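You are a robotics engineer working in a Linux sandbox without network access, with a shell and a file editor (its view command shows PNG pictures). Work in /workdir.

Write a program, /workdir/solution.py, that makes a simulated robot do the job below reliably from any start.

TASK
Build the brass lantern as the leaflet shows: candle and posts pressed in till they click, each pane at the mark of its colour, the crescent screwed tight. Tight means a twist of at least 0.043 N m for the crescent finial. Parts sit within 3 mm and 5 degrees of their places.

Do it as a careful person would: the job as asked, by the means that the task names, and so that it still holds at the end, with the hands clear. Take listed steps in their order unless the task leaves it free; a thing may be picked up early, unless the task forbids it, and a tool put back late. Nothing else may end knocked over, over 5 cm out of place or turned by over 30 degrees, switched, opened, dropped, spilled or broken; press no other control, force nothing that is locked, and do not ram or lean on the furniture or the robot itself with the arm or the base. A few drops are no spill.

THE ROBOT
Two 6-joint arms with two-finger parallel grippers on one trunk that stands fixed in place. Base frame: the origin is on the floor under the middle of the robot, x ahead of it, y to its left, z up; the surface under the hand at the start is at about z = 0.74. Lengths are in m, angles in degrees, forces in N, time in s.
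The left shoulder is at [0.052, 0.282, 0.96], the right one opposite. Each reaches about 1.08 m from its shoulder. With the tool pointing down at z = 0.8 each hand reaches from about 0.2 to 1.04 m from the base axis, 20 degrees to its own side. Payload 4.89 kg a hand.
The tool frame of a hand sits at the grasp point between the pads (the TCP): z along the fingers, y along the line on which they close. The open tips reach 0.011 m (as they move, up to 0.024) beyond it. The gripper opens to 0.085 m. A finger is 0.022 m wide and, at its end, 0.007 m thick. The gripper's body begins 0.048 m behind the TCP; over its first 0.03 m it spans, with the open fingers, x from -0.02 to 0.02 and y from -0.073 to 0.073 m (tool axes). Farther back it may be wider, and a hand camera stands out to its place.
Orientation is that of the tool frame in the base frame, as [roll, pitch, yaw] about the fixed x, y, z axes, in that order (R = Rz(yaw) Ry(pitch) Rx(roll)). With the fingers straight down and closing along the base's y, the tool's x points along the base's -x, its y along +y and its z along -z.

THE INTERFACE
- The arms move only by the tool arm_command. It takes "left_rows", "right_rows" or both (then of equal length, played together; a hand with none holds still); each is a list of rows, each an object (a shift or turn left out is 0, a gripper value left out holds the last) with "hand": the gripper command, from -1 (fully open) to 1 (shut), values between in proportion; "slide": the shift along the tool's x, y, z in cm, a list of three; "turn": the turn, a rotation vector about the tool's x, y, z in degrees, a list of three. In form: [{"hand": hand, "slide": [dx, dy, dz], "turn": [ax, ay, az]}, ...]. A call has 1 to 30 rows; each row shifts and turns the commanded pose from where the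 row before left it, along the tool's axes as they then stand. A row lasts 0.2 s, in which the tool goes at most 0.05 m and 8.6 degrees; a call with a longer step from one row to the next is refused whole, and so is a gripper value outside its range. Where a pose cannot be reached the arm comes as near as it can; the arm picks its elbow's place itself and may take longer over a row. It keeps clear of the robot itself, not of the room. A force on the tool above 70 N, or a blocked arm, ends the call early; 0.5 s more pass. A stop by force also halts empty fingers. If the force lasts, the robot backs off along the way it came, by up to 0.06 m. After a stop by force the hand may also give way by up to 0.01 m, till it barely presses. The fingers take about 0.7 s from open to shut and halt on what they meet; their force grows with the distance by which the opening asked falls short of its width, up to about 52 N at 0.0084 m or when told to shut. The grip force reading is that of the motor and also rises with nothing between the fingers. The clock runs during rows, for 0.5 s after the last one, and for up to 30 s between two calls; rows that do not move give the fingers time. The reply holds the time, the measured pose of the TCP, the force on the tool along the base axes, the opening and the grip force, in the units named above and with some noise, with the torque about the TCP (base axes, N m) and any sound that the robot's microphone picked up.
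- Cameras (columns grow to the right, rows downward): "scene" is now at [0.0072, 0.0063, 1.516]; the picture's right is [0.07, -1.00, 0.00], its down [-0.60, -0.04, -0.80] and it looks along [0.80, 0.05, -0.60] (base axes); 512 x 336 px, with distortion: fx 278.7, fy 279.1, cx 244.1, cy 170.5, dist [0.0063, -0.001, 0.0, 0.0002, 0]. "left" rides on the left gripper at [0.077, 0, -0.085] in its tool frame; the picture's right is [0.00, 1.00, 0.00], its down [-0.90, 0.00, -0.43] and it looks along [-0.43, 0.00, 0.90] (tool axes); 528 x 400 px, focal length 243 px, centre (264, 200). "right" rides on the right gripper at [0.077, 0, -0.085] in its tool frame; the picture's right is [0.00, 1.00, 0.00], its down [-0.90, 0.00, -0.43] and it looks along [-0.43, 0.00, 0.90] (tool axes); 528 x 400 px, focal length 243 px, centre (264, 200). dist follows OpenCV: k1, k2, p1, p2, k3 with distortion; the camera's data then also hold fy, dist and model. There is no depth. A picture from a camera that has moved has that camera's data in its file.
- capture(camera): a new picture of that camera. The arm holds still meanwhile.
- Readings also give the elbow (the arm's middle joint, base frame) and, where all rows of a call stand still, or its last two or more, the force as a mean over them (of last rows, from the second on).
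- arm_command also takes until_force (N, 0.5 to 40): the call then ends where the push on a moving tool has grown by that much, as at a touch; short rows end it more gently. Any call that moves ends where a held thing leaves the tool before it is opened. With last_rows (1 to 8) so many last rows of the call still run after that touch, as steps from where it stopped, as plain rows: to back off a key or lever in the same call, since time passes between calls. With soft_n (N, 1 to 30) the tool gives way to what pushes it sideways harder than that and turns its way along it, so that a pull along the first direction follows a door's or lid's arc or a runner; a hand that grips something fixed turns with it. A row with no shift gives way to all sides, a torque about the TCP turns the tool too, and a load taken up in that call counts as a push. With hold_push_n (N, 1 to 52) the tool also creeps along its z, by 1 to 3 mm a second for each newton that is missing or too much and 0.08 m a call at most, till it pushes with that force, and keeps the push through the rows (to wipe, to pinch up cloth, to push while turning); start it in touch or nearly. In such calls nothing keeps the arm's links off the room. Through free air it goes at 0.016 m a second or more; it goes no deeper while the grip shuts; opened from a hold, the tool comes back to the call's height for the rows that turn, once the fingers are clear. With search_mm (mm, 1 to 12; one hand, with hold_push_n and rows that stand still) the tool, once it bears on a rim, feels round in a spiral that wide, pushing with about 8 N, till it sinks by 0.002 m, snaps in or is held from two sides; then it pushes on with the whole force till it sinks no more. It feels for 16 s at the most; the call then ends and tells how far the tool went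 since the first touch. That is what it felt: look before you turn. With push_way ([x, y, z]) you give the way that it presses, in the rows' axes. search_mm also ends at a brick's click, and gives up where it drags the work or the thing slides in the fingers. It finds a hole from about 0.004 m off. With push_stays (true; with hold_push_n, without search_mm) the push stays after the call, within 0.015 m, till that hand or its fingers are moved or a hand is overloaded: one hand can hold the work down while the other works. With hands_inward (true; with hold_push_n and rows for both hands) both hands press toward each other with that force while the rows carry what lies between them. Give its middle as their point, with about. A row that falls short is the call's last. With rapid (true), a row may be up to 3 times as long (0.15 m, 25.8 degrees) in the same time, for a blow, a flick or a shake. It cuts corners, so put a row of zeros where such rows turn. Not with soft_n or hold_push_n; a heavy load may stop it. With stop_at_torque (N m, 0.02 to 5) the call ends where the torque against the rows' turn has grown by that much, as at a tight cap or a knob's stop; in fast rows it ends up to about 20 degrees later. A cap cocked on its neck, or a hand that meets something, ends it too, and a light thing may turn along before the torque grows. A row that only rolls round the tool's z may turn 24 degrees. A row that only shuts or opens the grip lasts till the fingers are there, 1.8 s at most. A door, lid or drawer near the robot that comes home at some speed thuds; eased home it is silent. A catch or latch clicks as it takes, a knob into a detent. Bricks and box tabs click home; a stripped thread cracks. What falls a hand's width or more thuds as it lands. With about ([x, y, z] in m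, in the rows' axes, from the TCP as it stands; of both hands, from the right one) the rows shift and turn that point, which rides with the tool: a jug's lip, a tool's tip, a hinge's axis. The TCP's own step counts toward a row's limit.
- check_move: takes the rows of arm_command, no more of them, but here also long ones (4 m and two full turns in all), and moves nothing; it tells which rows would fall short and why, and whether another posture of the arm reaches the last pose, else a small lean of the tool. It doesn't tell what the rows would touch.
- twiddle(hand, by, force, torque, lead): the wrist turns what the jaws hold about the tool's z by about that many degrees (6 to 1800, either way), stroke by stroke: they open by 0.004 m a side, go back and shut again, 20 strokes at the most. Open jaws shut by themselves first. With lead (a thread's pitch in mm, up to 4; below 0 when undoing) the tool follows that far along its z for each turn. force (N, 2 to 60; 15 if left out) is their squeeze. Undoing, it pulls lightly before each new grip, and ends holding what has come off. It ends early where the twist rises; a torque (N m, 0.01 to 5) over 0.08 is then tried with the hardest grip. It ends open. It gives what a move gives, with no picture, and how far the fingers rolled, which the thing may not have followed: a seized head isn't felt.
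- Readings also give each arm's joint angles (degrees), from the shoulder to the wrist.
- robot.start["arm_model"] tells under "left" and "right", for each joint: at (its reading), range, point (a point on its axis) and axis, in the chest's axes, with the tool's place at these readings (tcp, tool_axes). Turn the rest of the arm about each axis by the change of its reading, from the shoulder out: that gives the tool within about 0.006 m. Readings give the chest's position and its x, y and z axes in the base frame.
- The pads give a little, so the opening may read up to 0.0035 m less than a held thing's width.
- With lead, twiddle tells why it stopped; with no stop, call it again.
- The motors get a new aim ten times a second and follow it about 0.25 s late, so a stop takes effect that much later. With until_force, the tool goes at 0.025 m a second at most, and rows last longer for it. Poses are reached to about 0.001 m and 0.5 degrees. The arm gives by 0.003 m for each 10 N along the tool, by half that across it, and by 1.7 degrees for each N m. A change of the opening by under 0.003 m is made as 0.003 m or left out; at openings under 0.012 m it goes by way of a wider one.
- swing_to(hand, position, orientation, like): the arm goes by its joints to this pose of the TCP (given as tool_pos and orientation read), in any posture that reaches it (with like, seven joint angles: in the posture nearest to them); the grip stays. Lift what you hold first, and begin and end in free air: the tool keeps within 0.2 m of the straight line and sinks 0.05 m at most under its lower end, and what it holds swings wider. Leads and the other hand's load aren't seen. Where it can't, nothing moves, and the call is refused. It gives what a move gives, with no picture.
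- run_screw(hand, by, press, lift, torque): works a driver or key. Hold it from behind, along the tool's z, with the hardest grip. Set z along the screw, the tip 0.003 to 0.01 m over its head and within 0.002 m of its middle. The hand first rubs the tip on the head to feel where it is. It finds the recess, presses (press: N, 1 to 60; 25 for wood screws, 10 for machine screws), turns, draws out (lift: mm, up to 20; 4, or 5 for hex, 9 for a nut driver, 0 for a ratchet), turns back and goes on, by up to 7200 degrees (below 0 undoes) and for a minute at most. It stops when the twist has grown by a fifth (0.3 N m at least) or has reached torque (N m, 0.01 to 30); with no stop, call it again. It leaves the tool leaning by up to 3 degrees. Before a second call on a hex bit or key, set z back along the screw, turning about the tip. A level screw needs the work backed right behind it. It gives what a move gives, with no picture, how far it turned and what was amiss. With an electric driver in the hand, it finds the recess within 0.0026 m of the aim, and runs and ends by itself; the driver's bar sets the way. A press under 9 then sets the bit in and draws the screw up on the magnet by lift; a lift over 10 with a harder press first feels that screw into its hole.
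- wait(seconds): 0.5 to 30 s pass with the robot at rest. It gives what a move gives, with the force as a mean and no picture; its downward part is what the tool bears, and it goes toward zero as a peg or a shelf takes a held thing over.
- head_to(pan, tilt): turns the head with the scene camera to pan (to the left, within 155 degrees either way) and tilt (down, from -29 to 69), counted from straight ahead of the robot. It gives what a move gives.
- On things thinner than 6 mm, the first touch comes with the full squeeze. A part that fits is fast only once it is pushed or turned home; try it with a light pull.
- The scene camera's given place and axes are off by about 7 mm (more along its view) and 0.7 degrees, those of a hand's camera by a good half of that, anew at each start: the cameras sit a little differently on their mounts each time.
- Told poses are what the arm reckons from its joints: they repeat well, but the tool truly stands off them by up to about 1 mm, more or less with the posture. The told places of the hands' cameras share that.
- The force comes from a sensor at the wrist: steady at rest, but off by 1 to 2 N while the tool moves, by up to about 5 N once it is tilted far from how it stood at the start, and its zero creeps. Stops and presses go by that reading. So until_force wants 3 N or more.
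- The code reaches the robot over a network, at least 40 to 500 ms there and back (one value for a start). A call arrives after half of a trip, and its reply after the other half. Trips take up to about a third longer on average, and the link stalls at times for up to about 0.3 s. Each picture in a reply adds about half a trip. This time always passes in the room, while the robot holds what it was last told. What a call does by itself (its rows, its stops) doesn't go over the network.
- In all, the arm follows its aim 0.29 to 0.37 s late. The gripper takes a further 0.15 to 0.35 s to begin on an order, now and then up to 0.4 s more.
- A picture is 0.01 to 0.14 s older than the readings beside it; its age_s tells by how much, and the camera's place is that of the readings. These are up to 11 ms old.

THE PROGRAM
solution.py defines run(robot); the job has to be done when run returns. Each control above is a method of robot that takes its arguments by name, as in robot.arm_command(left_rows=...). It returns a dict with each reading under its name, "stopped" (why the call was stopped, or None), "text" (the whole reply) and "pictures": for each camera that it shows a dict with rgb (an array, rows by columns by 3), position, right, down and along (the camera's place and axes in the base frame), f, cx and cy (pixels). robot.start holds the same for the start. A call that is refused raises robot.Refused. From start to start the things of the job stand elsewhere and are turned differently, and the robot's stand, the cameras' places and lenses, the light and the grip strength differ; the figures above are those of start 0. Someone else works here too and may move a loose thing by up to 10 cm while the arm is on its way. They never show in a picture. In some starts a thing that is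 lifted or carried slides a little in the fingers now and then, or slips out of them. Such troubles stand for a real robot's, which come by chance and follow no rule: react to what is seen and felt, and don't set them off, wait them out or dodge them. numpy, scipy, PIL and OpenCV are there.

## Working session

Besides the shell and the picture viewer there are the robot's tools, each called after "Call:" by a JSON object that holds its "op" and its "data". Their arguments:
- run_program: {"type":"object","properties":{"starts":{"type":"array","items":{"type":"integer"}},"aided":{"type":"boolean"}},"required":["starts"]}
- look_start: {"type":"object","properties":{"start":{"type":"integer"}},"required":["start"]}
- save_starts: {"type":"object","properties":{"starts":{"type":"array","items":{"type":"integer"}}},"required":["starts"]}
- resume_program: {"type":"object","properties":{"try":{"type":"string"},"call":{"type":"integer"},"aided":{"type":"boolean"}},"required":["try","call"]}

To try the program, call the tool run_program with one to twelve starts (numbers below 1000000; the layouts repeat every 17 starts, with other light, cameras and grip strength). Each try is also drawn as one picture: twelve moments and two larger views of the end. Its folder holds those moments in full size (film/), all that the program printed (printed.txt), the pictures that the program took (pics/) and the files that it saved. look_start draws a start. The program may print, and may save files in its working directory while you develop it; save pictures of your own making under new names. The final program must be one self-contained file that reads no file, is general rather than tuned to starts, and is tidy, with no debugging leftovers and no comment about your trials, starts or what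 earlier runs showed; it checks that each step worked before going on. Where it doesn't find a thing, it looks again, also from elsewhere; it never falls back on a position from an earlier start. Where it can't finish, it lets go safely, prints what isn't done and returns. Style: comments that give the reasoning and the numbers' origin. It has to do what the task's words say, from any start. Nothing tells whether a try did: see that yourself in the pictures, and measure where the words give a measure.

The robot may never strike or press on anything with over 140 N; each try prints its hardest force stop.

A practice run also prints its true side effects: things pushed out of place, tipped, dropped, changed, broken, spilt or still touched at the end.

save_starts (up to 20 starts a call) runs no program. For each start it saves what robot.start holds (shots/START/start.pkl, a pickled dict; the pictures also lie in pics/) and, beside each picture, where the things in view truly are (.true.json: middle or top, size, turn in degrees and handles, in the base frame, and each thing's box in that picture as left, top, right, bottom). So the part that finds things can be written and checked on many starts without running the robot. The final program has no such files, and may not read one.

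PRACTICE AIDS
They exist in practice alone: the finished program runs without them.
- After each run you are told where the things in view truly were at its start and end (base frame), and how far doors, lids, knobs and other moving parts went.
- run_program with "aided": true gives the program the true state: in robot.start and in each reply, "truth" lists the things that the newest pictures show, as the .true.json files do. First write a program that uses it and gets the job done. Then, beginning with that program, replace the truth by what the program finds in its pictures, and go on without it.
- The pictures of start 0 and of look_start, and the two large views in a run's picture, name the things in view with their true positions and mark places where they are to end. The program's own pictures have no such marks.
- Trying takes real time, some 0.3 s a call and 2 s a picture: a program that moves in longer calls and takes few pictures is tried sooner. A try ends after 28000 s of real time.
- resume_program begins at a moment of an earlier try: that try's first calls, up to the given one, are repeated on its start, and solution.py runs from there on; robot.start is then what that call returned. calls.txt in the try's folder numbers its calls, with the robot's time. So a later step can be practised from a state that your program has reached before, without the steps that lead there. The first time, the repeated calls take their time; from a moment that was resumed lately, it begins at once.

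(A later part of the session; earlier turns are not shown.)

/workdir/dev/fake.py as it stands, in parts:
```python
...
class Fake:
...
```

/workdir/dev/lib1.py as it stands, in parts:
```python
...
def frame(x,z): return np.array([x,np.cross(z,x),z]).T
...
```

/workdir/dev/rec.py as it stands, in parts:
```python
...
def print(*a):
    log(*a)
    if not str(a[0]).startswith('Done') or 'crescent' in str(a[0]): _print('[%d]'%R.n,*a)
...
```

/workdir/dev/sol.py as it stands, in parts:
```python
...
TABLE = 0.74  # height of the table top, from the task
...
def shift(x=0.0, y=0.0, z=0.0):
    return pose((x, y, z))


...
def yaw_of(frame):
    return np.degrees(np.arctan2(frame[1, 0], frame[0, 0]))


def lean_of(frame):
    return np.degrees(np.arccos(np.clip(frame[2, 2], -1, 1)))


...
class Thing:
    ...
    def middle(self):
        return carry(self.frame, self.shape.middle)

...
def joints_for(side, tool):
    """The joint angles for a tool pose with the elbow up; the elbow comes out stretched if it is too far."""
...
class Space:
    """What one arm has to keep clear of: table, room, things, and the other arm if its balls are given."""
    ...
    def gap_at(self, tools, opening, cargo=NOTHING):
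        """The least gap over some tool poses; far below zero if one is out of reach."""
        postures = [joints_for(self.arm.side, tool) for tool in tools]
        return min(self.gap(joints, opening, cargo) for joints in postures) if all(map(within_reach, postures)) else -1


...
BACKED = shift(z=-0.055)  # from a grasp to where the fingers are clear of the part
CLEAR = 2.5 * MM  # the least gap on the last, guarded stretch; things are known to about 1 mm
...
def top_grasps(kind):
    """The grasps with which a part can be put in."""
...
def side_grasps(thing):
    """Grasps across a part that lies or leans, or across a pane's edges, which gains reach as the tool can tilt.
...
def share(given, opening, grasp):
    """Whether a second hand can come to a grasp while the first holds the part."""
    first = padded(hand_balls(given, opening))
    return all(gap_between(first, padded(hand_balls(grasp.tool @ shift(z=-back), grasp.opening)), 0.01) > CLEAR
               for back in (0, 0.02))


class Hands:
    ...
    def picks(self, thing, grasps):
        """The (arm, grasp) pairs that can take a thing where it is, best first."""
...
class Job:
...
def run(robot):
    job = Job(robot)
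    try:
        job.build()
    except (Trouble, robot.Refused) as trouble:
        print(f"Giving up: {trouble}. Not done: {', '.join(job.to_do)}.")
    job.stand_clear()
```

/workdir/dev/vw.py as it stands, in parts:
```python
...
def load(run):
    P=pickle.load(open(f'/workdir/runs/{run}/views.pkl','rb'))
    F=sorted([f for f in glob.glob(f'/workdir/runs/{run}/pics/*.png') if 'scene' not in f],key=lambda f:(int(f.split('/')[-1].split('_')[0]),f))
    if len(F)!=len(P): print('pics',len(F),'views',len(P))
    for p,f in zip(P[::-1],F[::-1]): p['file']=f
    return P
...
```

```bash
cd /workdir && cat dev/rec.py dev/drop.py dev/plan.py dev/build.py dev/fake.py
```

```text
# ---- dev only: logging and recording
import pickle,time,traceback,resource
np.set_printoptions(precision=1,suppress=True,linewidth=200)
STOP_AFTER=None
class Rec:
    def __init__(s,robot): s.r=robot; s.start=robot.start; s.Refused=robot.Refused; s.n=0; s.clock=0; s.truth=robot.start.get('truth',[]); s.last=robot.start
    def arm_command(s,**k):
        r=s.r.arm_command(**k); s.n+=1; s.clock=r['clock']; s.last=r
        CALLS.append(dict(n=s.n,k={a:b for a,b in k.items()},r={a:b for a,b in r.items() if a not in('pictures','text','truth')}))
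        odd={a:b for a,b in r.items() if not a.startswith(('left_','right_','chest','head','right joints','left joints','stopped')) and a not in('stops so far','text','truth','pictures','clock','taken')}
        if odd and odd!={'heard':'snap'}: print('ODD',odd)
        if r['stopped'] and 'as much as was asked' not in r['stopped']: log('STOP',r['stopped'][:200])
        return r
    def capture(s,**k):
        r=s.r.capture(**k); s.n+=1; s.truth=r.get('truth',[]); return r
R=None; PICS=[]; CALLS=[]
LOG=open('log.txt','w'); _print=print
def log(*a): _print('[%d %.0fs]'%(R.n,R.clock),*a,file=LOG,flush=True)
def print(*a):
    log(*a)
    if not str(a[0]).startswith('Done') or 'crescent' in str(a[0]): _print('[%d]'%R.n,*a)
def state(cell): return [(t.name,t.colour,t.frame,cell.things.index(t.on) if t.on else None,t.doubted) for t in cell.things]
_view=Cell.view
def view(self,arm,reply):
    v=_view(self,arm,reply)
    PICS.append(dict(n=R.n,h=arm.name,tools={a.name:a.tool for a in self.arms},w={a.name:a.opening for a in self.arms},mount=arm.eye.mount,hue=arm.eye.cloth_hue,state=state(self),truth=R.truth,
        load={a.name:self.things.index(a.load) for a in self.arms if a.load}))
    return v
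Cell.view=view
def true_off(t):
    c=[x for x in R.truth if t.name in x['name'] and ('rack' in x['name'])==('rack' in t.name)]
    if not c: return None
    x=min(c,key=lambda x:np.linalg.norm(x['centre']-t.middle)); return ((np.array(x['centre'])-t.middle)*1e3,x['tilt'])
def mmdeg(a,b): s=step_between(a,b); return np.r_[s[:3]*1e3,np.degrees(s[3:])]
_fit=fit; LAST=[]
def fit(guesses,*a,**k):
    _fit(guesses,*a,**k); LAST.append([(g.things[0].name,g.points,round(float(g.support),2)) for g in guesses])
def wrap(cls,name,before,after):
    f=getattr(cls,name)
    def g(self,*a,**k):
        b=before(self,*a,**k); LAST.clear()
        r=f(self,*a,**k); after(self,b,r,*a,**k); return r
    setattr(cls,name,g)
no=lambda *a,**k:None
wrap(Finder,'search',no,lambda s,b,r,t,*a:log('search',t.name,'NOT FOUND' if t.doubted else t.middle*1e3,[l[0][1:] for l in LAST]))
wrap(Finder,'choose',no,lambda s,b,r,t,*a:log('choose',t.name,'NOT FOUND' if t.doubted else '',t.middle*1e3,'axis',t.frame[:3,2].round(2).tolist(),[l[0][1:] for l in LAST],'truth',true_off(t)))
wrap(Finder,'calibrate',no,lambda s,b,r:log('calib',LAST,[mmdeg(MOUNT,a.eye.mount) for a in s.cell.arms],'base',s.base.middle*1e3,true_off(s.base)))
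wrap(Finder,'survey',no,lambda s,b,r:log('survey',LAST[-1],[mmdeg(MOUNT,a.eye.mount) for a in s.cell.arms],s.marks))
wrap(Hands,'pick',lambda s,a,t,g,**k:t.frame,lambda s,b,r,a,t,g,**k:log('pick',t.name,a.name,'tilt %.0f'%(180-lean_of(a.tool)),'w %.1f'%(a.opening*1e3),LAST,'F',a.force))
wrap(Hands,'measure',lambda s,a,*k,**kk:(a.in_hand,s.finder.base.frame),lambda s,b,r,a,ref,rough,*k:log(' measure',r,'rough' if rough else 'fine',mmdeg(b[0],a.in_hand),'base',mmdeg(b[1],s.finder.base.frame)[[0,1,5]],' '.join('%d/%.2f'%l[0][1:] for l in LAST),LAST[-1][1:],'truth',true_off(a.load)))
TR=[]
_follow=Cell.follow
def follow(self,arm,tools,settle=False,**o):
    r=_follow(self,arm,tools,settle,**o)
    if settle: TR.append((arm.tool,arm.force))
    return r
Cell.follow=follow
def pre(s,a,seated,c): TR.clear(); return a.force,((a.tool@a.in_hand)[:2,3]-(seated@a.in_hand)[:2,3])*1e3 if a.load else 0
wrap(Job,'press',pre,lambda s,b,r,a,seated,c:log(' press',r,'start',b[1],' '.join('(%.1f %.1f %.1f|%.0f %.0f %.0f)'%(*(T[:3,3]-seated[:3,3])*1e3,*(F-b[0])) for T,F in TR)))
wrap(Job,'check',no,lambda s,b,r,t:log(' check',t.name,np.round(r[0]*1e3,1),LAST,'truth',true_off(t)))
wrap(Hands,'close_on',no,lambda s,b,r,a,t,g:log(' close',t.name,r,[(round(c['r'][a.name+'_width']*1e3,1),c['r'][a.name+'_ft_force']) for c in CALLS[-3:]]) if not r or a.other.load else 0)
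wrap(Job,'is_tight',no,lambda s,b,r,a:log(' tight',r,a.torque[2],a.tool[2,3]))
wrap(Job,'move',no,lambda s,b,r,t,sp:log('moved',t.name,t.middle*1e3))
wrap(Job,'push_home',no,lambda s,b,r,t:print('pushed home',t.name))
_done=Job.done
def done(self,step):
    _done(self,step); log('cpu %.0f mem %.0f'%(time.process_time(),resource.getrusage(0).ru_maxrss/1024))
    pickle.dump(dict(n=R.n,state=state(self.cell),marks=self.finder.marks,mounts=[a.eye.mount for a in self.cell.arms],hues=[a.eye.cloth_hue for a in self.cell.arms]),open('state_%s.pkl'%step,'wb'))
    if step==STOP_AFTER: raise SystemExit
Job.done=done
_run=run
def run(robot):
    global R; R=Rec(robot)
    try: _run(R)
    except SystemExit: pass
    except Exception: print(traceback.format_exc())
    pickle.dump(PICS,open('views.pkl','wb')); pickle.dump(CALLS,open('calls.pkl','wb'))
# ---- dev only: lets each listed part go once at a random point of its way
DROP={'post':1,'pane':1}; STOP_AFTER='panes'
DICE=None; SEEN=set(); _go=Cell.go
def go(self,arm,goal,scatter=0):
    global DICE
    if DICE is None: DICE=np.random.default_rng(int(abs(R.start['left_tool_pos'][0]*1e4+R.start['pictures']['left']['rgb'].sum())))
    t=arm.load
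    if t and id(t) not in SEEN and t.name in DROP and len(t.berths)>(t.name in('post','pane')):
        way=route(Space(self,arm,beside=arm.other.balls()),goal,scatter)
        if way:
            SEEN.add(id(t))
            if DICE.random()<DROP[t.name]:
                s=np.cumsum([apart(a,b)[0] for a,b in zip([arm.tool]+way,way)]); k=int(np.searchsorted(s,DICE.random()*s[-1]))
                rows,last=[],arm.tool
                for tool in way[:k+3]:
                    for ahead in line(last,tool,ROW_SLIDE):
                        step,last=step_between(last,ahead),ahead; rows.append({"slide":(100*step[:3]).tolist(),"turn":np.degrees(step[3:]).tolist()})
                rows[max(len(rows)-4,0)].update(jaw_row(arm.opening+.008))
                log('DROP',t.name,'at %d of %d (%.2f of %.2f m)'%(k,len(way),s[k],s[-1]),(way[k]@arm.in_hand)[:3,3]*1e3)
                arm.load=None; self.command(arm,rows+[{}]*2); arm.load=t; self.jaws(arm,0); log('DROP failed')
    return _go(self,arm,goal,scatter)
Cell.go=go
_add=Job.add
def add(self,thing,seat):
    try: _add(self,thing,seat)
    except Trouble as e:
        print('FAILED',thing.name,e); arm=self.cell.holder(thing)
        if arm: arm.load=None; self.cell.jaws(arm,.085)
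        if thing.doubted: self.cell.things.remove(thing)
Job.add=add
# planning only: true places are given, no pictures.  python plan.py seed...  (seed<17: the layout itself)
from fake import *
import fake
def synth(seed):
    d=np.random.default_rng(seed); have=sorted(int(f[8:-4]) for f in glob.glob('layouts/*.pkl'))
    if seed<17: return _layout(seed)
    while 1:
        L=_layout(have[d.integers(len(have))]); roots=L[:7]
        for k,t in enumerate(roots):
            G=[t]+(L[7:13] if k==1 else L[13:] if k==2 else []); c=shift(*t.frame[:2,3],0)
            others=[o for o in L if o not in G]; P=cKDTree(np.vstack([carry(o.frame,o.shape.coarse_skin)[:,:2] for o in others]))
            for _ in range(60):
                M=shift(*d.normal(0,.035,2),0)@c@turn('z',d.uniform(-180,180))@inverse(c); Q=carry(M@t.frame,t.shape.coarse_skin)[:,:2]; m=(M@t.frame)[:2,3]
                if P.query(Q)[0].min()>.025 and np.hypot(*m)<(1.0 if k in(1,2) else 1.06) and m[0]>.62 and abs(m[1])<.44 and Q[:,0].max()<1.09:
                    for o in G: o.frame=M@o.frame
                    break
        return L
_layout=fake.layout; fake.layout=synth
Fake.pic=lambda s,h:{'rgb':np.zeros((400,528,3),np.uint8)}
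class NoView:
    def belies(s,t): return False
Cell.view=lambda s,a,r:NoView()
def nofit(G,*a,**k):
    for g in G: g.points,g.support=100,.9
sol.fit=nofit
def survey(s):
    c=s.cell; R=c.robot
    for t,o in zip(c.things,R.things): t.frame=o.frame; t.doubted=False; t.shape=o.shape; t.colour=int(o.shape.stuffs[-1]) if t.name=='pane' else None; t.obj=o
    s.marks=[RED,GREEN,BLUE]*2; s.base.period=360; c.floor=TABLE
    xs,ys=np.meshgrid(TableMap.XS,TableMap.YS,indexing='ij'); c.to_edge=np.maximum(np.minimum(np.minimum(xs-.49,1.3-xs),.7-abs(ys)),0)
    x0=R.leaf.frame[0,3]; c.backdrop=np.array([(x0+.27*up,y,TABLE+up) for y,up in product(np.arange(-.22,.22,.01),np.arange(0,.3,.01))])
    c.half_width=max(c.half_width,.22-min(t.middle[1] for t in c.things))
Finder.survey=survey; Finder.calibrate=lambda s:None
def find_again(s,t): t.frame=t.obj.frame; t.doubted=False
Finder.find_again=find_again
_ho=Hands.hand_over
def ho(s,g,*a): print('  hand over',g.load.name); _ho(s,g,*a)
Hands.hand_over=ho
_p=print
sol.print=lambda *a: None if a[0].startswith('Done') else _p(*a)
if __name__=='__main__':
    for i in sys.argv[1:]:
        t=time.time(); r=Fake(int(i)); print('== layout',i,[(o.name,o.frame[:2,3].round(2).tolist()) for o in r.things[:7]]); run(r); r.report(); print('cpu %.0f'%(time.time()-t),flush=True)
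import glob,os,sys
D=os.path.dirname(os.path.dirname(os.path.abspath(__file__)))
def source(): return ''.join(open(f).read() for f in sorted(glob.glob(D+'/src/*.py')))
def load():
    import types
    open(D+'/dev/sol.py','w').write(source())
    sys.path.insert(0,D+'/dev'); import sol; return sol
if __name__=='__main__':
    s=source()
    for f in sys.argv[1:]: s+='\n\n'+open(f).read()
    open(D+'/solution.py','w').write(s); compile(s,'solution.py','exec')
import build,pickle,glob,json,time,sys,os; build.load()
from sol import *
import sol
from truthw import truth_things
COL=np.array([(55,90,68),(190,150,45),(190,140,95),(225,225,220),(170,35,35),(35,130,40),(40,55,180),(0,0,0)],np.float32)
LEAF=Shape(block(WHITE,(0,2),(-210,210),(0,297)))
class Obj:
    def __init__(s,name,shape,frame): s.name,s.shape,s.frame,s.on,s.snapped=name,shape,frame,None,False
def layout(i):
    f=f'layouts/{i%17}.pkl'
    L=pickle.load(open(f,'rb')); out=[]
    for n,c,F in L:
        sh=pane_shape(c) if n=='pane' else base_shape((RED,GREEN,BLUE)*2) if n=='base' else KINDS[n].shape
        out.append(Obj(n,sh,F))
    return out
class Fake:
    class Refused(Exception): pass
    def __init__(s,i,events=None):
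        s.things=layout(i); s.base=s.things[0]; s.clock=0; s.calls=0; s.pics=0; s.events=events; s.turned=0; s.worst={}
        far=max(t.frame[0,3] for t in s.things if abs(t.frame[1,3])<.3)
        s.leaf=Obj('leaf',LEAF,on_table(max(1.1,far+.09),0,0)@turn('y',20))
        d=pickle.load(open(f'../shots/{i%17}/start.pkl','rb'))
        s.T={h:pose(d[h+'_tool_pos'],DOWN[:3,:3]) for h in('left','right')}; s.w={h:.085 for h in s.T}; s.held={h:None for h in s.T}; s.pen={h:0 for h in s.T}; s.tq=0
        s.start=s.reply(None); s.start['pictures']={h:s.pic(h) for h in s.T}
    def side(s,h): return 1 if h=='right' else -1
    def tool(s,h): return shift(z=s.pen[h])@s.T[h]
    def balls(s,h): return arm_balls(s.side(h),joints_for(s.side(h),s.tool(h)),s.w[h])[1]
    def reply(s,stopped,heard=None):
        r={'stopped':stopped,'clock':s.clock}
        if heard: r['heard']=heard
        for h in s.T:
            T=s.tool(h); r[h+'_tool_pos']=T[:3,3].round(4).tolist(); r[h+'_orientation']=Rotation.from_matrix(T[:3,:3]).as_euler('xyz',degrees=True).round(1).tolist()
            r[h+'_width']=s.w[h]; r[h+'_ft_force']=[0,0,s.pen[h]/.0003]; r[h+'_ft_torque']=[0,0,s.tq]
        return r
    def pic(s,h):
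        s.pics+=1
        class E: mount=MOUNT
        v=Sight(E,s.tool(h),np.vstack([s.balls(k)*[1,1,1,.9] for k in s.T])); u,w=np.meshgrid(np.arange(528),np.arange(400)); px=np.c_[u.ravel(),w.ravel()].astype(float)
        depth,stuff,own=v.cast(s.things+[s.leaf],px); C=v.camera; rays=np.c_[(px-CENTRE)/FOCAL,np.ones(len(px))]@C[:3,:3].T
        t=(TABLE-C[2,3])/rays[:,2]; P=C[:3,3]+rays*t[:,None]; im=COL[stuff]
        im[(own<0)&~((t>0)&(P[:,0]>.48)&(P[:,0]<1.35)&(abs(P[:,1])<.7))]=200
        im[v.robot_depth.ravel()<np.minimum(depth,9)-.004]=15
        return {'rgb':im.reshape(400,528,3).astype(np.uint8)}
    def capture(s,camera): s.clock+=.3; return {'pictures':{camera:s.pic(camera)}}
    def support(s,t):
        """how far t has sunk below what bears it"""
        seats={'candle':[CANDLE_SEAT],'post':POST_SEATS,'pane':PANE_SEATS,'crown':[CROWN_SEAT],'dome':[DOME_SEAT],'finial':[shift(z=THREAD*(1-min(s.turned/2160,1)))@FINIAL_SEAT]}.get(t.name,[])
        for q in seats:
            d=t.frame[:3,3]-(s.base.frame@q)[:3,3]
            if np.hypot(*d[:2])<.002 and lean_of(t.frame)<4: return -d[2]+(.0013 if t.name in('post','candle') and not t.snapped else 0),True
        return TABLE-carry(t.frame,t.shape.corners)[:,2].min()-.0003,False
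    def arm_command(s,left_rows=None,right_rows=None,until_force=None,hold_push_n=None,stop_at_torque=None,**k):
        h='left' if left_rows else 'right'; rows=left_rows or right_rows; assert 1<=len(rows)<=30; s.calls+=1; s.clock+=.8; heard=None; f0=s.pen[h]; o='left' if h=='right' else 'right'
        for r in rows:
            s.clock+=.2; sl=np.array(r.get('slide',[0,0,0]))/100; tu=np.array(r.get('turn',[0,0,0]),float)
            assert np.linalg.norm(sl)<=.05 and np.linalg.norm(tu)<=(24 if not sl.any() and not tu[:2].any() else 8.6),(sl,tu)
            if until_force: s.clock+=max(0,np.linalg.norm(sl)/.025-.2)
            s.T[h]=nudged(s.T[h],np.r_[sl,np.radians(tu)]); q=joints_for(s.side(h),s.T[h])
            if not(np.all(q>JOINT_LOW-6) and np.all(q<JOINT_HIGH+6)): print('!! out of reach',h,q)
            if 'hand' in r:
                assert -1<=r['hand']<=1; s.clock+=1; want=(1-r['hand'])/2*.085
                if s.held[h] and want>s.w[h]:
                    t=s.held[h][0]; s.held[h]=None; s.pen[h]=0
                    if not s.held[o] and s.support(t)[0]<-.003: print('!! released in the air',t.name,s.support(t))
                if want<s.w[h] and not s.held[h]:
                    for t in s.things:
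                        L=carry(inverse(s.T[h])@t.frame,t.shape.skin); tip=tip_reach(s.w[h]-.008)-.0005; L=L[(abs(L[:,0])<.011)&(L[:,2]<tip)&(L[:,2]>tip-.037)&(abs(L[:,1])<s.w[h]/2)]
                        if len(L)>3: want=np.ptp(L[:,1]); s.held[h]=(t,shift(y=-(L[:,1].min()+L[:,1].max())/2)@inverse(s.T[h])@t.frame); break
                s.w[h]=want
            if s.held[h]:
                t,rel=s.held[h]; t.frame=s.T[h]@rel; p,seated=s.support(t)
                if t.name=='finial' and seated and p>-.002:
                    s.turned+=tu[2]; p=s.support(t)[0]; s.tq=max(0,s.turned-2165)*.1
                    if hold_push_n: s.T[h]=shift(z=p-.0003)@s.T[h]; t.frame=s.T[h]@rel; p=.0003
                    if stop_at_torque and s.turned>2160: s.turned=2160; s.tq=0; s.pen[h]=0; return s.reply('torque')
                if seated and t.name in('post','candle') and not t.snapped and p>.004: t.snapped=True; heard='snap'; p-=.0013
                s.pen[h]=max(p,0); t.frame=s.tool(h)@rel
            s.collide(h,o)
            if s.events:
                st=s.events(s,h)
                if st: return s.reply(st)
            if until_force and (s.pen[h]-f0)/.0003>until_force:
                s.T[h]=s.tool(h); s.pen[h]=0; return s.reply('force',heard)
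        return s.reply(None,heard)
    def collide(s,h,o):
        B=s.balls(h); mine=s.held[h] and s.held[h][0]
        g={'other arm':gap_between(B,s.balls(o),.02),'table':(B[:,2]-B[:,3]).min()-TABLE}
        for t in s.things+[s.leaf]:
            if t is mine: continue
            P=carry(t.frame,t.shape.coarse_skin); P=np.c_[P,np.zeros(len(P))]
            g[t.name]=gap_between(B,P,.005)
            if mine and not s.support(mine)[1] and 'rack' not in t.name:
                Q=carry(mine.frame,mine.shape.coarse_skin); g[mine.name+' v '+t.name]=gap_between(np.c_[Q,np.full(len(Q),.001)],P,.005)
        for k,v in g.items():
            if v<-.0008: print('!! %s hits %s by %.1f mm at %.0f s'%(h,k,-v*1e3,s.clock))
    def report(s):
        print('clock %.0f calls %d pics %d'%(s.clock,s.calls,s.pics),'unseated:',[t.name for t in s.things if 'rack' not in t.name and t is not s.base and not(s.support(t)[1] and abs(s.support(t)[0])<.002)],'base',s.base.frame[:2,3].round(3))
if __name__=='__main__':
    for i in sys.argv[1:]:
        print('== layout',i); t=time.time(); r=Fake(int(i)); run(r); r.report(); print('cpu %.0f'%(time.time()-t))
```

```bash
cd /workdir/dev && export OMP_NUM_THREADS=1 OPENBLAS_NUM_THREADS=1 && (python plan.py 2 > /tmp/p2.txt 2>&1 & sleep 3; python plan.py 100 > /tmp/p100.txt 2>&1; wait); cat /tmp/p2.txt /tmp/p100.txt; ls layouts; ls ../runs | tail -30
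```

```text
== layout 2 [('base', [0.84, -0.03]), ('post rack', [0.88, 0.32]), ('pane rack', [0.93, -0.26]), ('crown', [1.02, 0.14]), ('dome', [1.0, -0.04]), ('candle', [0.85, 0.19]), ('finial', [0.68, -0.11])]
  hand over candle
Trying again: no hand can bring the pane to its place.
Trying again: no hand can bring the pane to its place.
Trying again: no hand can bring the pane to its place.
Trying again: no hand can bring the pane to its place.
Trying again: no hand can bring the pane to its place.
Trying again: no hand can bring the pane to its place.
Trying again: no hand can bring the pane to its place.
Giving up: no hand can bring the pane to its place. Not done: panes, crown, dome, crescent.
clock 553 calls 222 pics 0 unseated: ['crown', 'dome', 'finial', 'pane', 'pane', 'pane'] base [0.702 0.077]
cpu 54
== layout 100 [('base', [0.95, -0.07]), ('post rack', [0.9, 0.3]), ('pane rack', [0.79, -0.28]), ('crown', [1.01, 0.09]), ('dome', [1.04, -0.19]), ('candle', [0.69, 0.14]), ('finial', [0.78, -0.0])]
  hand over candle
  hand over finial
clock 1053 calls 416 pics 0 unseated: [] base [ 0.639 -0.007]
cpu 111
0.pkl
1.pkl
10.pkl
11.pkl
12.pkl
13.pkl
15.pkl
16.pkl
2.pkl
3.pkl
4.pkl
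5.pkl
6.pkl
7.pkl
8.pkl
9.pkl
017_start3
017_start7
018_start1
018_start10
018_start11
018_start12
018_start13
018_start2
018_start4
018_start5
018_start6
018_start7
018_start8
018_start9
019_start5
020_start5
021_start5
022_start5
023_start35
023_start36
023_start38
023_start39
023_start40
023_start41
023_start42
023_start43
023_start47
023_start48
023_start49
023_start50
```

```bash
cd /workdir/dev && export OMP_NUM_THREADS=1 OPENBLAS_NUM_THREADS=1 && cat > t29.py <<'EOF'
from plan import *
import sol
def take(s,thing,seat):
    if thing.name=='pane' and thing.middle[0]>.93:
        print('pane',thing.middle,yaw_of(thing.frame), 'rack',thing.on.middle,yaw_of(thing.on.frame))
        for nm,G in (('top',top_grasps(thing.kind)),('side',side_grasps(thing))):
            arm=s.cell.arms[1]; sp=Space(s.cell,arm,spared=[thing]); sp.floor=TABLE-CLEAR
            n=0
            for g in G:
                T=thing.frame@g.tool
                q=[joints_for(1,t) for t in (T,T@BACKED,shift(z=.03)@T)]
                if nm=='top' or all(map(within_reach,q)):
                    print(nm,'lean %.0f'%lean_of(T),'along',T[:3,2].round(2),'z %.3f'%T[2,3],[x.round(0).tolist() for x in q][0],[round(x[2]) for x in q],'gap %.1f'%(1e3*sp.gap_at([T,T@BACKED],g.opening)))
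        P=list(s.hands.picks(thing,side_grasps(thing))); print(len(P))
        for a,g in P[:10]:
            print(a.name,[share(g.tool,g.width,t) for t in top_grasps(thing.kind) if t.cost<.05])
        raise SystemExit
    return _take(s,thing,seat)
_take=Job.take; Job.take=take
r=Fake(2); run(r)
EOF
python t29.py
```

```text
  hand over candle
pane [ 0.95231559 -0.19574083  0.79774999] 97.70275817782897 rack [ 0.92931654 -0.26444341  0.75299999] 97.70275817782897
top lean 156 along [-0.05  0.4  -0.91] z 0.847 [-1.0, 76.0, 12.0, 84.0, 66.0, -99.0] [12, 0, 0] gap -1000.0
top lean 168 along [-0.03  0.21 -0.98] z 0.846 [2.0, 78.0, 7.0, 84.0, 78.0, -95.0] [7, 0, 0] gap -1000.0
top lean 180 along [-0. -0. -1.] z 0.844 [6.0, 81.0, 0.0, 81.0, 90.0, -92.0] [0, 0, 0] gap -1000.0
top lean 168 along [ 0.03 -0.21 -0.98] z 0.846 [9.0, 81.0, 0.0, 81.0, 102.0, -89.0] [0, 0, 0] gap -1000.0
top lean 156 along [ 0.05 -0.4  -0.91] z 0.847 [12.0, 82.0, 0.0, 80.0, 114.0, -85.0] [0, 0, 0] gap -1000.0
top lean 156 along [ 0.05 -0.4  -0.91] z 0.847 [12.0, 82.0, 0.0, 80.0, 114.0, 95.0] [0, 0, 0] gap -1000.0
top lean 168 along [ 0.03 -0.21 -0.98] z 0.846 [9.0, 81.0, 0.0, 81.0, 102.0, 91.0] [0, 0, 0] gap -1000.0
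top lean 180 along [-0. -0. -1.] z 0.844 [6.0, 81.0, 0.0, 81.0, 90.0, 88.0] [0, 0, 0] gap -1000.0
top lean 168 along [-0.03  0.21 -0.98] z 0.846 [2.0, 78.0, 7.0, 84.0, 78.0, 85.0] [7, 0, 0] gap -1000.0
top lean 156 along [-0.05  0.4  -0.91] z 0.847 [-1.0, 76.0, 12.0, 84.0, 66.0, 81.0] [12, 0, 0] gap -1000.0
side lean 132 along [ 0.74  0.1  -0.67] z 0.788 [5.0, 63.0, 72.0, 183.0, 88.0, -2.0] [72, 82, 72] gap 0.8
side lean 132 along [ 0.74  0.1  -0.67] z 0.797 [5.0, 61.0, 74.0, 184.0, 88.0, -2.0] [74, 84, 75] gap 5.9
side lean 146 along [ 0.55  0.07 -0.83] z 0.789 [5.0, 61.0, 65.0, 160.0, 89.0, -2.0] [65, 73, 66] gap -1.6
side lean 146 along [ 0.55  0.07 -0.83] z 0.798 [5.0, 59.0, 67.0, 160.0, 89.0, -2.0] [67, 75, 67] gap 4.4
side lean 132 along [ 0.74  0.1  -0.67] z 0.801 [5.0, 62.0, 72.0, 182.0, 88.0, -2.0] [72, 82, 73] gap 5.7
side lean 132 along [ 0.74  0.1  -0.67] z 0.810 [5.0, 60.0, 75.0, 183.0, 88.0, -2.0] [75, 84, 75] gap 5.9
side lean 146 along [ 0.55  0.07 -0.83] z 0.802 [5.0, 60.0, 66.0, 159.0, 89.0, -2.0] [66, 73, 66] gap -1.6
side lean 146 along [ 0.55  0.07 -0.83] z 0.811 [5.0, 58.0, 67.0, 159.0, 89.0, -2.0] [67, 74, 67] gap 4.4
side lean 132 along [ 0.74  0.1  -0.67] z 0.768 [5.0, 65.0, 71.0, 184.0, 88.0, -2.0] [71, 81, 72] gap -4.0
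side lean 132 along [ 0.74  0.1  -0.67] z 0.777 [5.0, 63.0, 74.0, 185.0, 88.0, -2.0] [74, 84, 75] gap -3.8
side lean 146 along [ 0.55  0.07 -0.83] z 0.769 [5.0, 63.0, 65.0, 162.0, 89.0, -2.0] [65, 73, 66] gap -3.8
side lean 146 along [ 0.55  0.07 -0.83] z 0.778 [5.0, 61.0, 67.0, 162.0, 89.0, -2.0] [67, 75, 67] gap -2.9
side lean 132 along [ 0.74  0.1  -0.67] z 0.815 [5.0, 61.0, 72.0, 181.0, 88.0, -2.0] [72, 82, 73] gap 5.6
side lean 132 along [ 0.74  0.1  -0.67] z 0.824 [5.0, 59.0, 75.0, 181.0, 88.0, -2.0] [75, 84, 75] gap 5.9
side lean 146 along [ 0.55  0.07 -0.83] z 0.816 [5.0, 59.0, 66.0, 158.0, 89.0, -2.0] [66, 73, 65] gap -1.5
side lean 146 along [ 0.55  0.07 -0.83] z 0.825 [5.0, 57.0, 67.0, 158.0, 89.0, -2.0] [67, 74, 67] gap 5.2
side lean 132 along [ 0.74  0.1  -0.67] z 0.831 [5.0, 59.0, 73.0, 180.0, 88.0, -2.0] [73, 82, 73] gap 5.6
side lean 132 along [ 0.74  0.1  -0.67] z 0.840 [5.0, 57.0, 75.0, 180.0, 88.0, -2.0] [75, 84, 75] gap 5.8
side lean 146 along [ 0.55  0.07 -0.83] z 0.832 [5.0, 57.0, 66.0, 157.0, 89.0, -2.0] [66, 73, 65] gap 5.0
side lean 146 along [ 0.55  0.07 -0.83] z 0.841 [5.0, 56.0, 67.0, 157.0, 89.0, -2.0] [67, 74, 67] gap 5.6
side lean 132 along [ 0.74  0.1  -0.67] z 0.845 [5.0, 58.0, 73.0, 179.0, 88.0, -2.0] [73, 82, 73] gap 5.6
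side lean 132 along [ 0.74  0.1  -0.67] z 0.854 [5.0, 56.0, 75.0, 179.0, 88.0, -2.0] [75, 84, 75] gap 7.0
side lean 146 along [ 0.55  0.07 -0.83] z 0.846 [5.0, 56.0, 65.0, 156.0, 89.0, -2.0] [65, 72, 65] gap 5.6
side lean 146 along [ 0.55  0.07 -0.83] z 0.855 [5.0, 55.0, 67.0, 156.0, 89.0, -2.0] [67, 73, 66] gap 5.8
16
right [False, False]
right [False, False]
right [False, False]
right [False, False]
right [False, False]
right [False, False]
right [False, False]
right [False, False]
right [False, False]
right [False, False]
```

```bash
cd /workdir && ls runs | grep -E "start(2|19|36|53)$"; ls shots; ls shots/2/pics
```

```text
016_start19
018_start2
023_start36
0
1
10
11
12
13
14
15
16
2
3
4
5
6
7
8
9
000_left.json
000_left.png
000_left.true.json
000_right.json
000_right.png
000_right.true.json
000_scene.json
000_scene.png
000_scene.true.json
```

```bash
cd /workdir && grep -n "pick pane" runs/023_start35/log.txt; cat dev/vw.py; python - <<'EOF'
import pickle
d=pickle.load(open('shots/2/start.pkl','rb'))
print(d['arm_model']['right'])
EOF
```

```text
59:[361 659s] pick pane right tilt 0 w 4.5 [] F [-0.2  0.6 -0.8]
64:[390 715s] pick pane right tilt 0 w 4.5 [] F [-0.8  0.8 -0.7]
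69:[418 769s] pick pane right tilt 0 w 4.5 [] F [-0.6  0.5 -0.6]
74:[446 825s] pick pane right tilt 0 w 4.5 [] F [-0.9  1.1 -0.6]
79:[474 879s] pick pane right tilt 0 w 4.5 [] F [-0.7  0.8 -0.9]
84:[501 930s] pick pane right tilt 0 w 4.5 [] F [-0.3  1.2 -0.7]
# viewer for recorded runs: python vw.py RUN n1 n2 ... [-s scale] [-c name]
from off import *
import sol
def load(run):
    P=pickle.load(open(f'/workdir/runs/{run}/views.pkl','rb'))
    F=sorted([f for f in glob.glob(f'/workdir/runs/{run}/pics/*.png') if 'scene' not in f],key=lambda f:(int(f.split('/')[-1].split('_')[0]),f))
    if len(F)!=len(P): print('pics',len(F),'views',len(P))
    for p,f in zip(P[::-1],F[::-1]): p['file']=f
    return P
def things_of(state,marks=None):
    T=[Thing(n,F) for n,c,F,on,d in state]
    for t,(n,c,F,on,d) in zip(T,state):
        t.on=T[on] if on is not None else None; t.colour=c; t.doubted=d
        if c: t.shape=pane_shape(c)
    return T
class E: pass
def view_of(p,eyes=None):
    rgb=cv2.imdecode(p['png'],cv2.IMREAD_COLOR) if 'png' in p else cv2.imread(p['file'])[:,:,::-1].copy()
    e=eyes.setdefault(p['h'],Eye(rgb)) if eyes is not None else Eye(rgb)
    e.mount=p['mount']; e.cloth_hue=p['hue']
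    B=np.vstack([arm_balls(SIDE[h],joints_for(SIDE[h],p['tools'][h]),p['w'][h])[1] for h in SIDE])
    v=View(e,p['tools'][p['h']],B,rgb); v.raw=rgb; v.n=p['n']; return v
if __name__=='__main__':
    import argparse; a=argparse.ArgumentParser(); a.add_argument('run'); a.add_argument('n',type=int,nargs='+'); a.add_argument('-s',type=int,default=1); a.add_argument('-c'); a.add_argument('-r',type=int,default=60); a.add_argument('-k',type=int,default=2); a.add_argument('--raw',action='store_true'); a.add_argument('--next',action='store_true'); a=a.parse_args()
    P=load(a.run); ims=[]
    for n in a.n:
        k=min(range(len(P)),key=lambda k:abs(P[k]['n']-n)); p=P[k]; v=view_of(p); T=things_of(p['state'])
        if a.next:
            k2=next(j for j in range(k,len(P)) if P[j]['n']>p['n']+1); q=P[k2]; T=things_of(q['state'])
            for h,i in q['load'].items(): T[i].frame=p['tools'][h]@inverse(q['tools'][h])@T[i].frame
        which=[t for t in T if t.name==a.c] if a.c else None
        if a.c and p['load'] and any(T[i].name==a.c for i in p['load'].values()): which=[T[i] for i in p['load'].values()]
        print(p['n'],p['h'])
        if a.c:
            c=v.project(which[0].middle[None])[0][0]; lo=(np.clip(c-a.r,0,np.array([528,400])-2*a.r)*a.s).astype(int)
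            im=(cv2.resize(v.raw,None,fx=a.s,fy=a.s,interpolation=cv2.INTER_CUBIC) if a.raw else overlay(v,T,which,a.s)[::-1,::-1])[lo[1]:lo[1]+2*a.r*a.s,lo[0]:lo[0]+2*a.r*a.s][::-1,::-1]
        else: im=cv2.resize(v.raw,None,fx=a.s,fy=a.s,interpolation=cv2.INTER_CUBIC)[::-1,::-1] if a.raw else overlay(v,T,None,a.s)
        ims.append(im)
    mont(ims,'/workdir/view/a.png',min(a.k,len(ims)),1)
{'at': [9.43, 0.98, 0.0, 102.06, 103.06, 90.0, 9.43], 'range': [[-170.0, 170.0], [-95.0, 112.0], [0.0, 0.0], [2.0, 164.0], [-66.0, 273.0], [-170.0, 170.0], [-175.0, 175.0]], 'point': [[0.06, -0.42, 0.0], [0.0374, -0.2839, 0.0], [0.0374, -0.2839, 0.0], [0.066, -0.4119, 0.4249], [0.4428, -0.3493, 0.3365], [0.4219, -0.224, 0.3365], [0.5206, -0.2077, 0.2365]], 'axis': [[0.0, 0.0, 1.0], [-0.1639, 0.9865, 0.0], [0.0, 0.0, 0.0], [-0.1639, 0.9865, 0.0], [0.1639, -0.9865, 0.0], [-0.9865, -0.1639, -0.0003], [0.0004, 0.0, -1.0]], 'slides': [False, False, False, False, False, False, False], 'tcp': [0.5207, -0.2077, 0.0945], 'tool_axes': [[-1.0, 0.0, -0.0004], [0.0, 1.0, 0.0], [0.0004, 0.0, -1.0]]}
```

```bash
cd /workdir/dev && python vw.py 023_start35 441 496 -s 2 --raw
```

```text
441 right
496 right
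```

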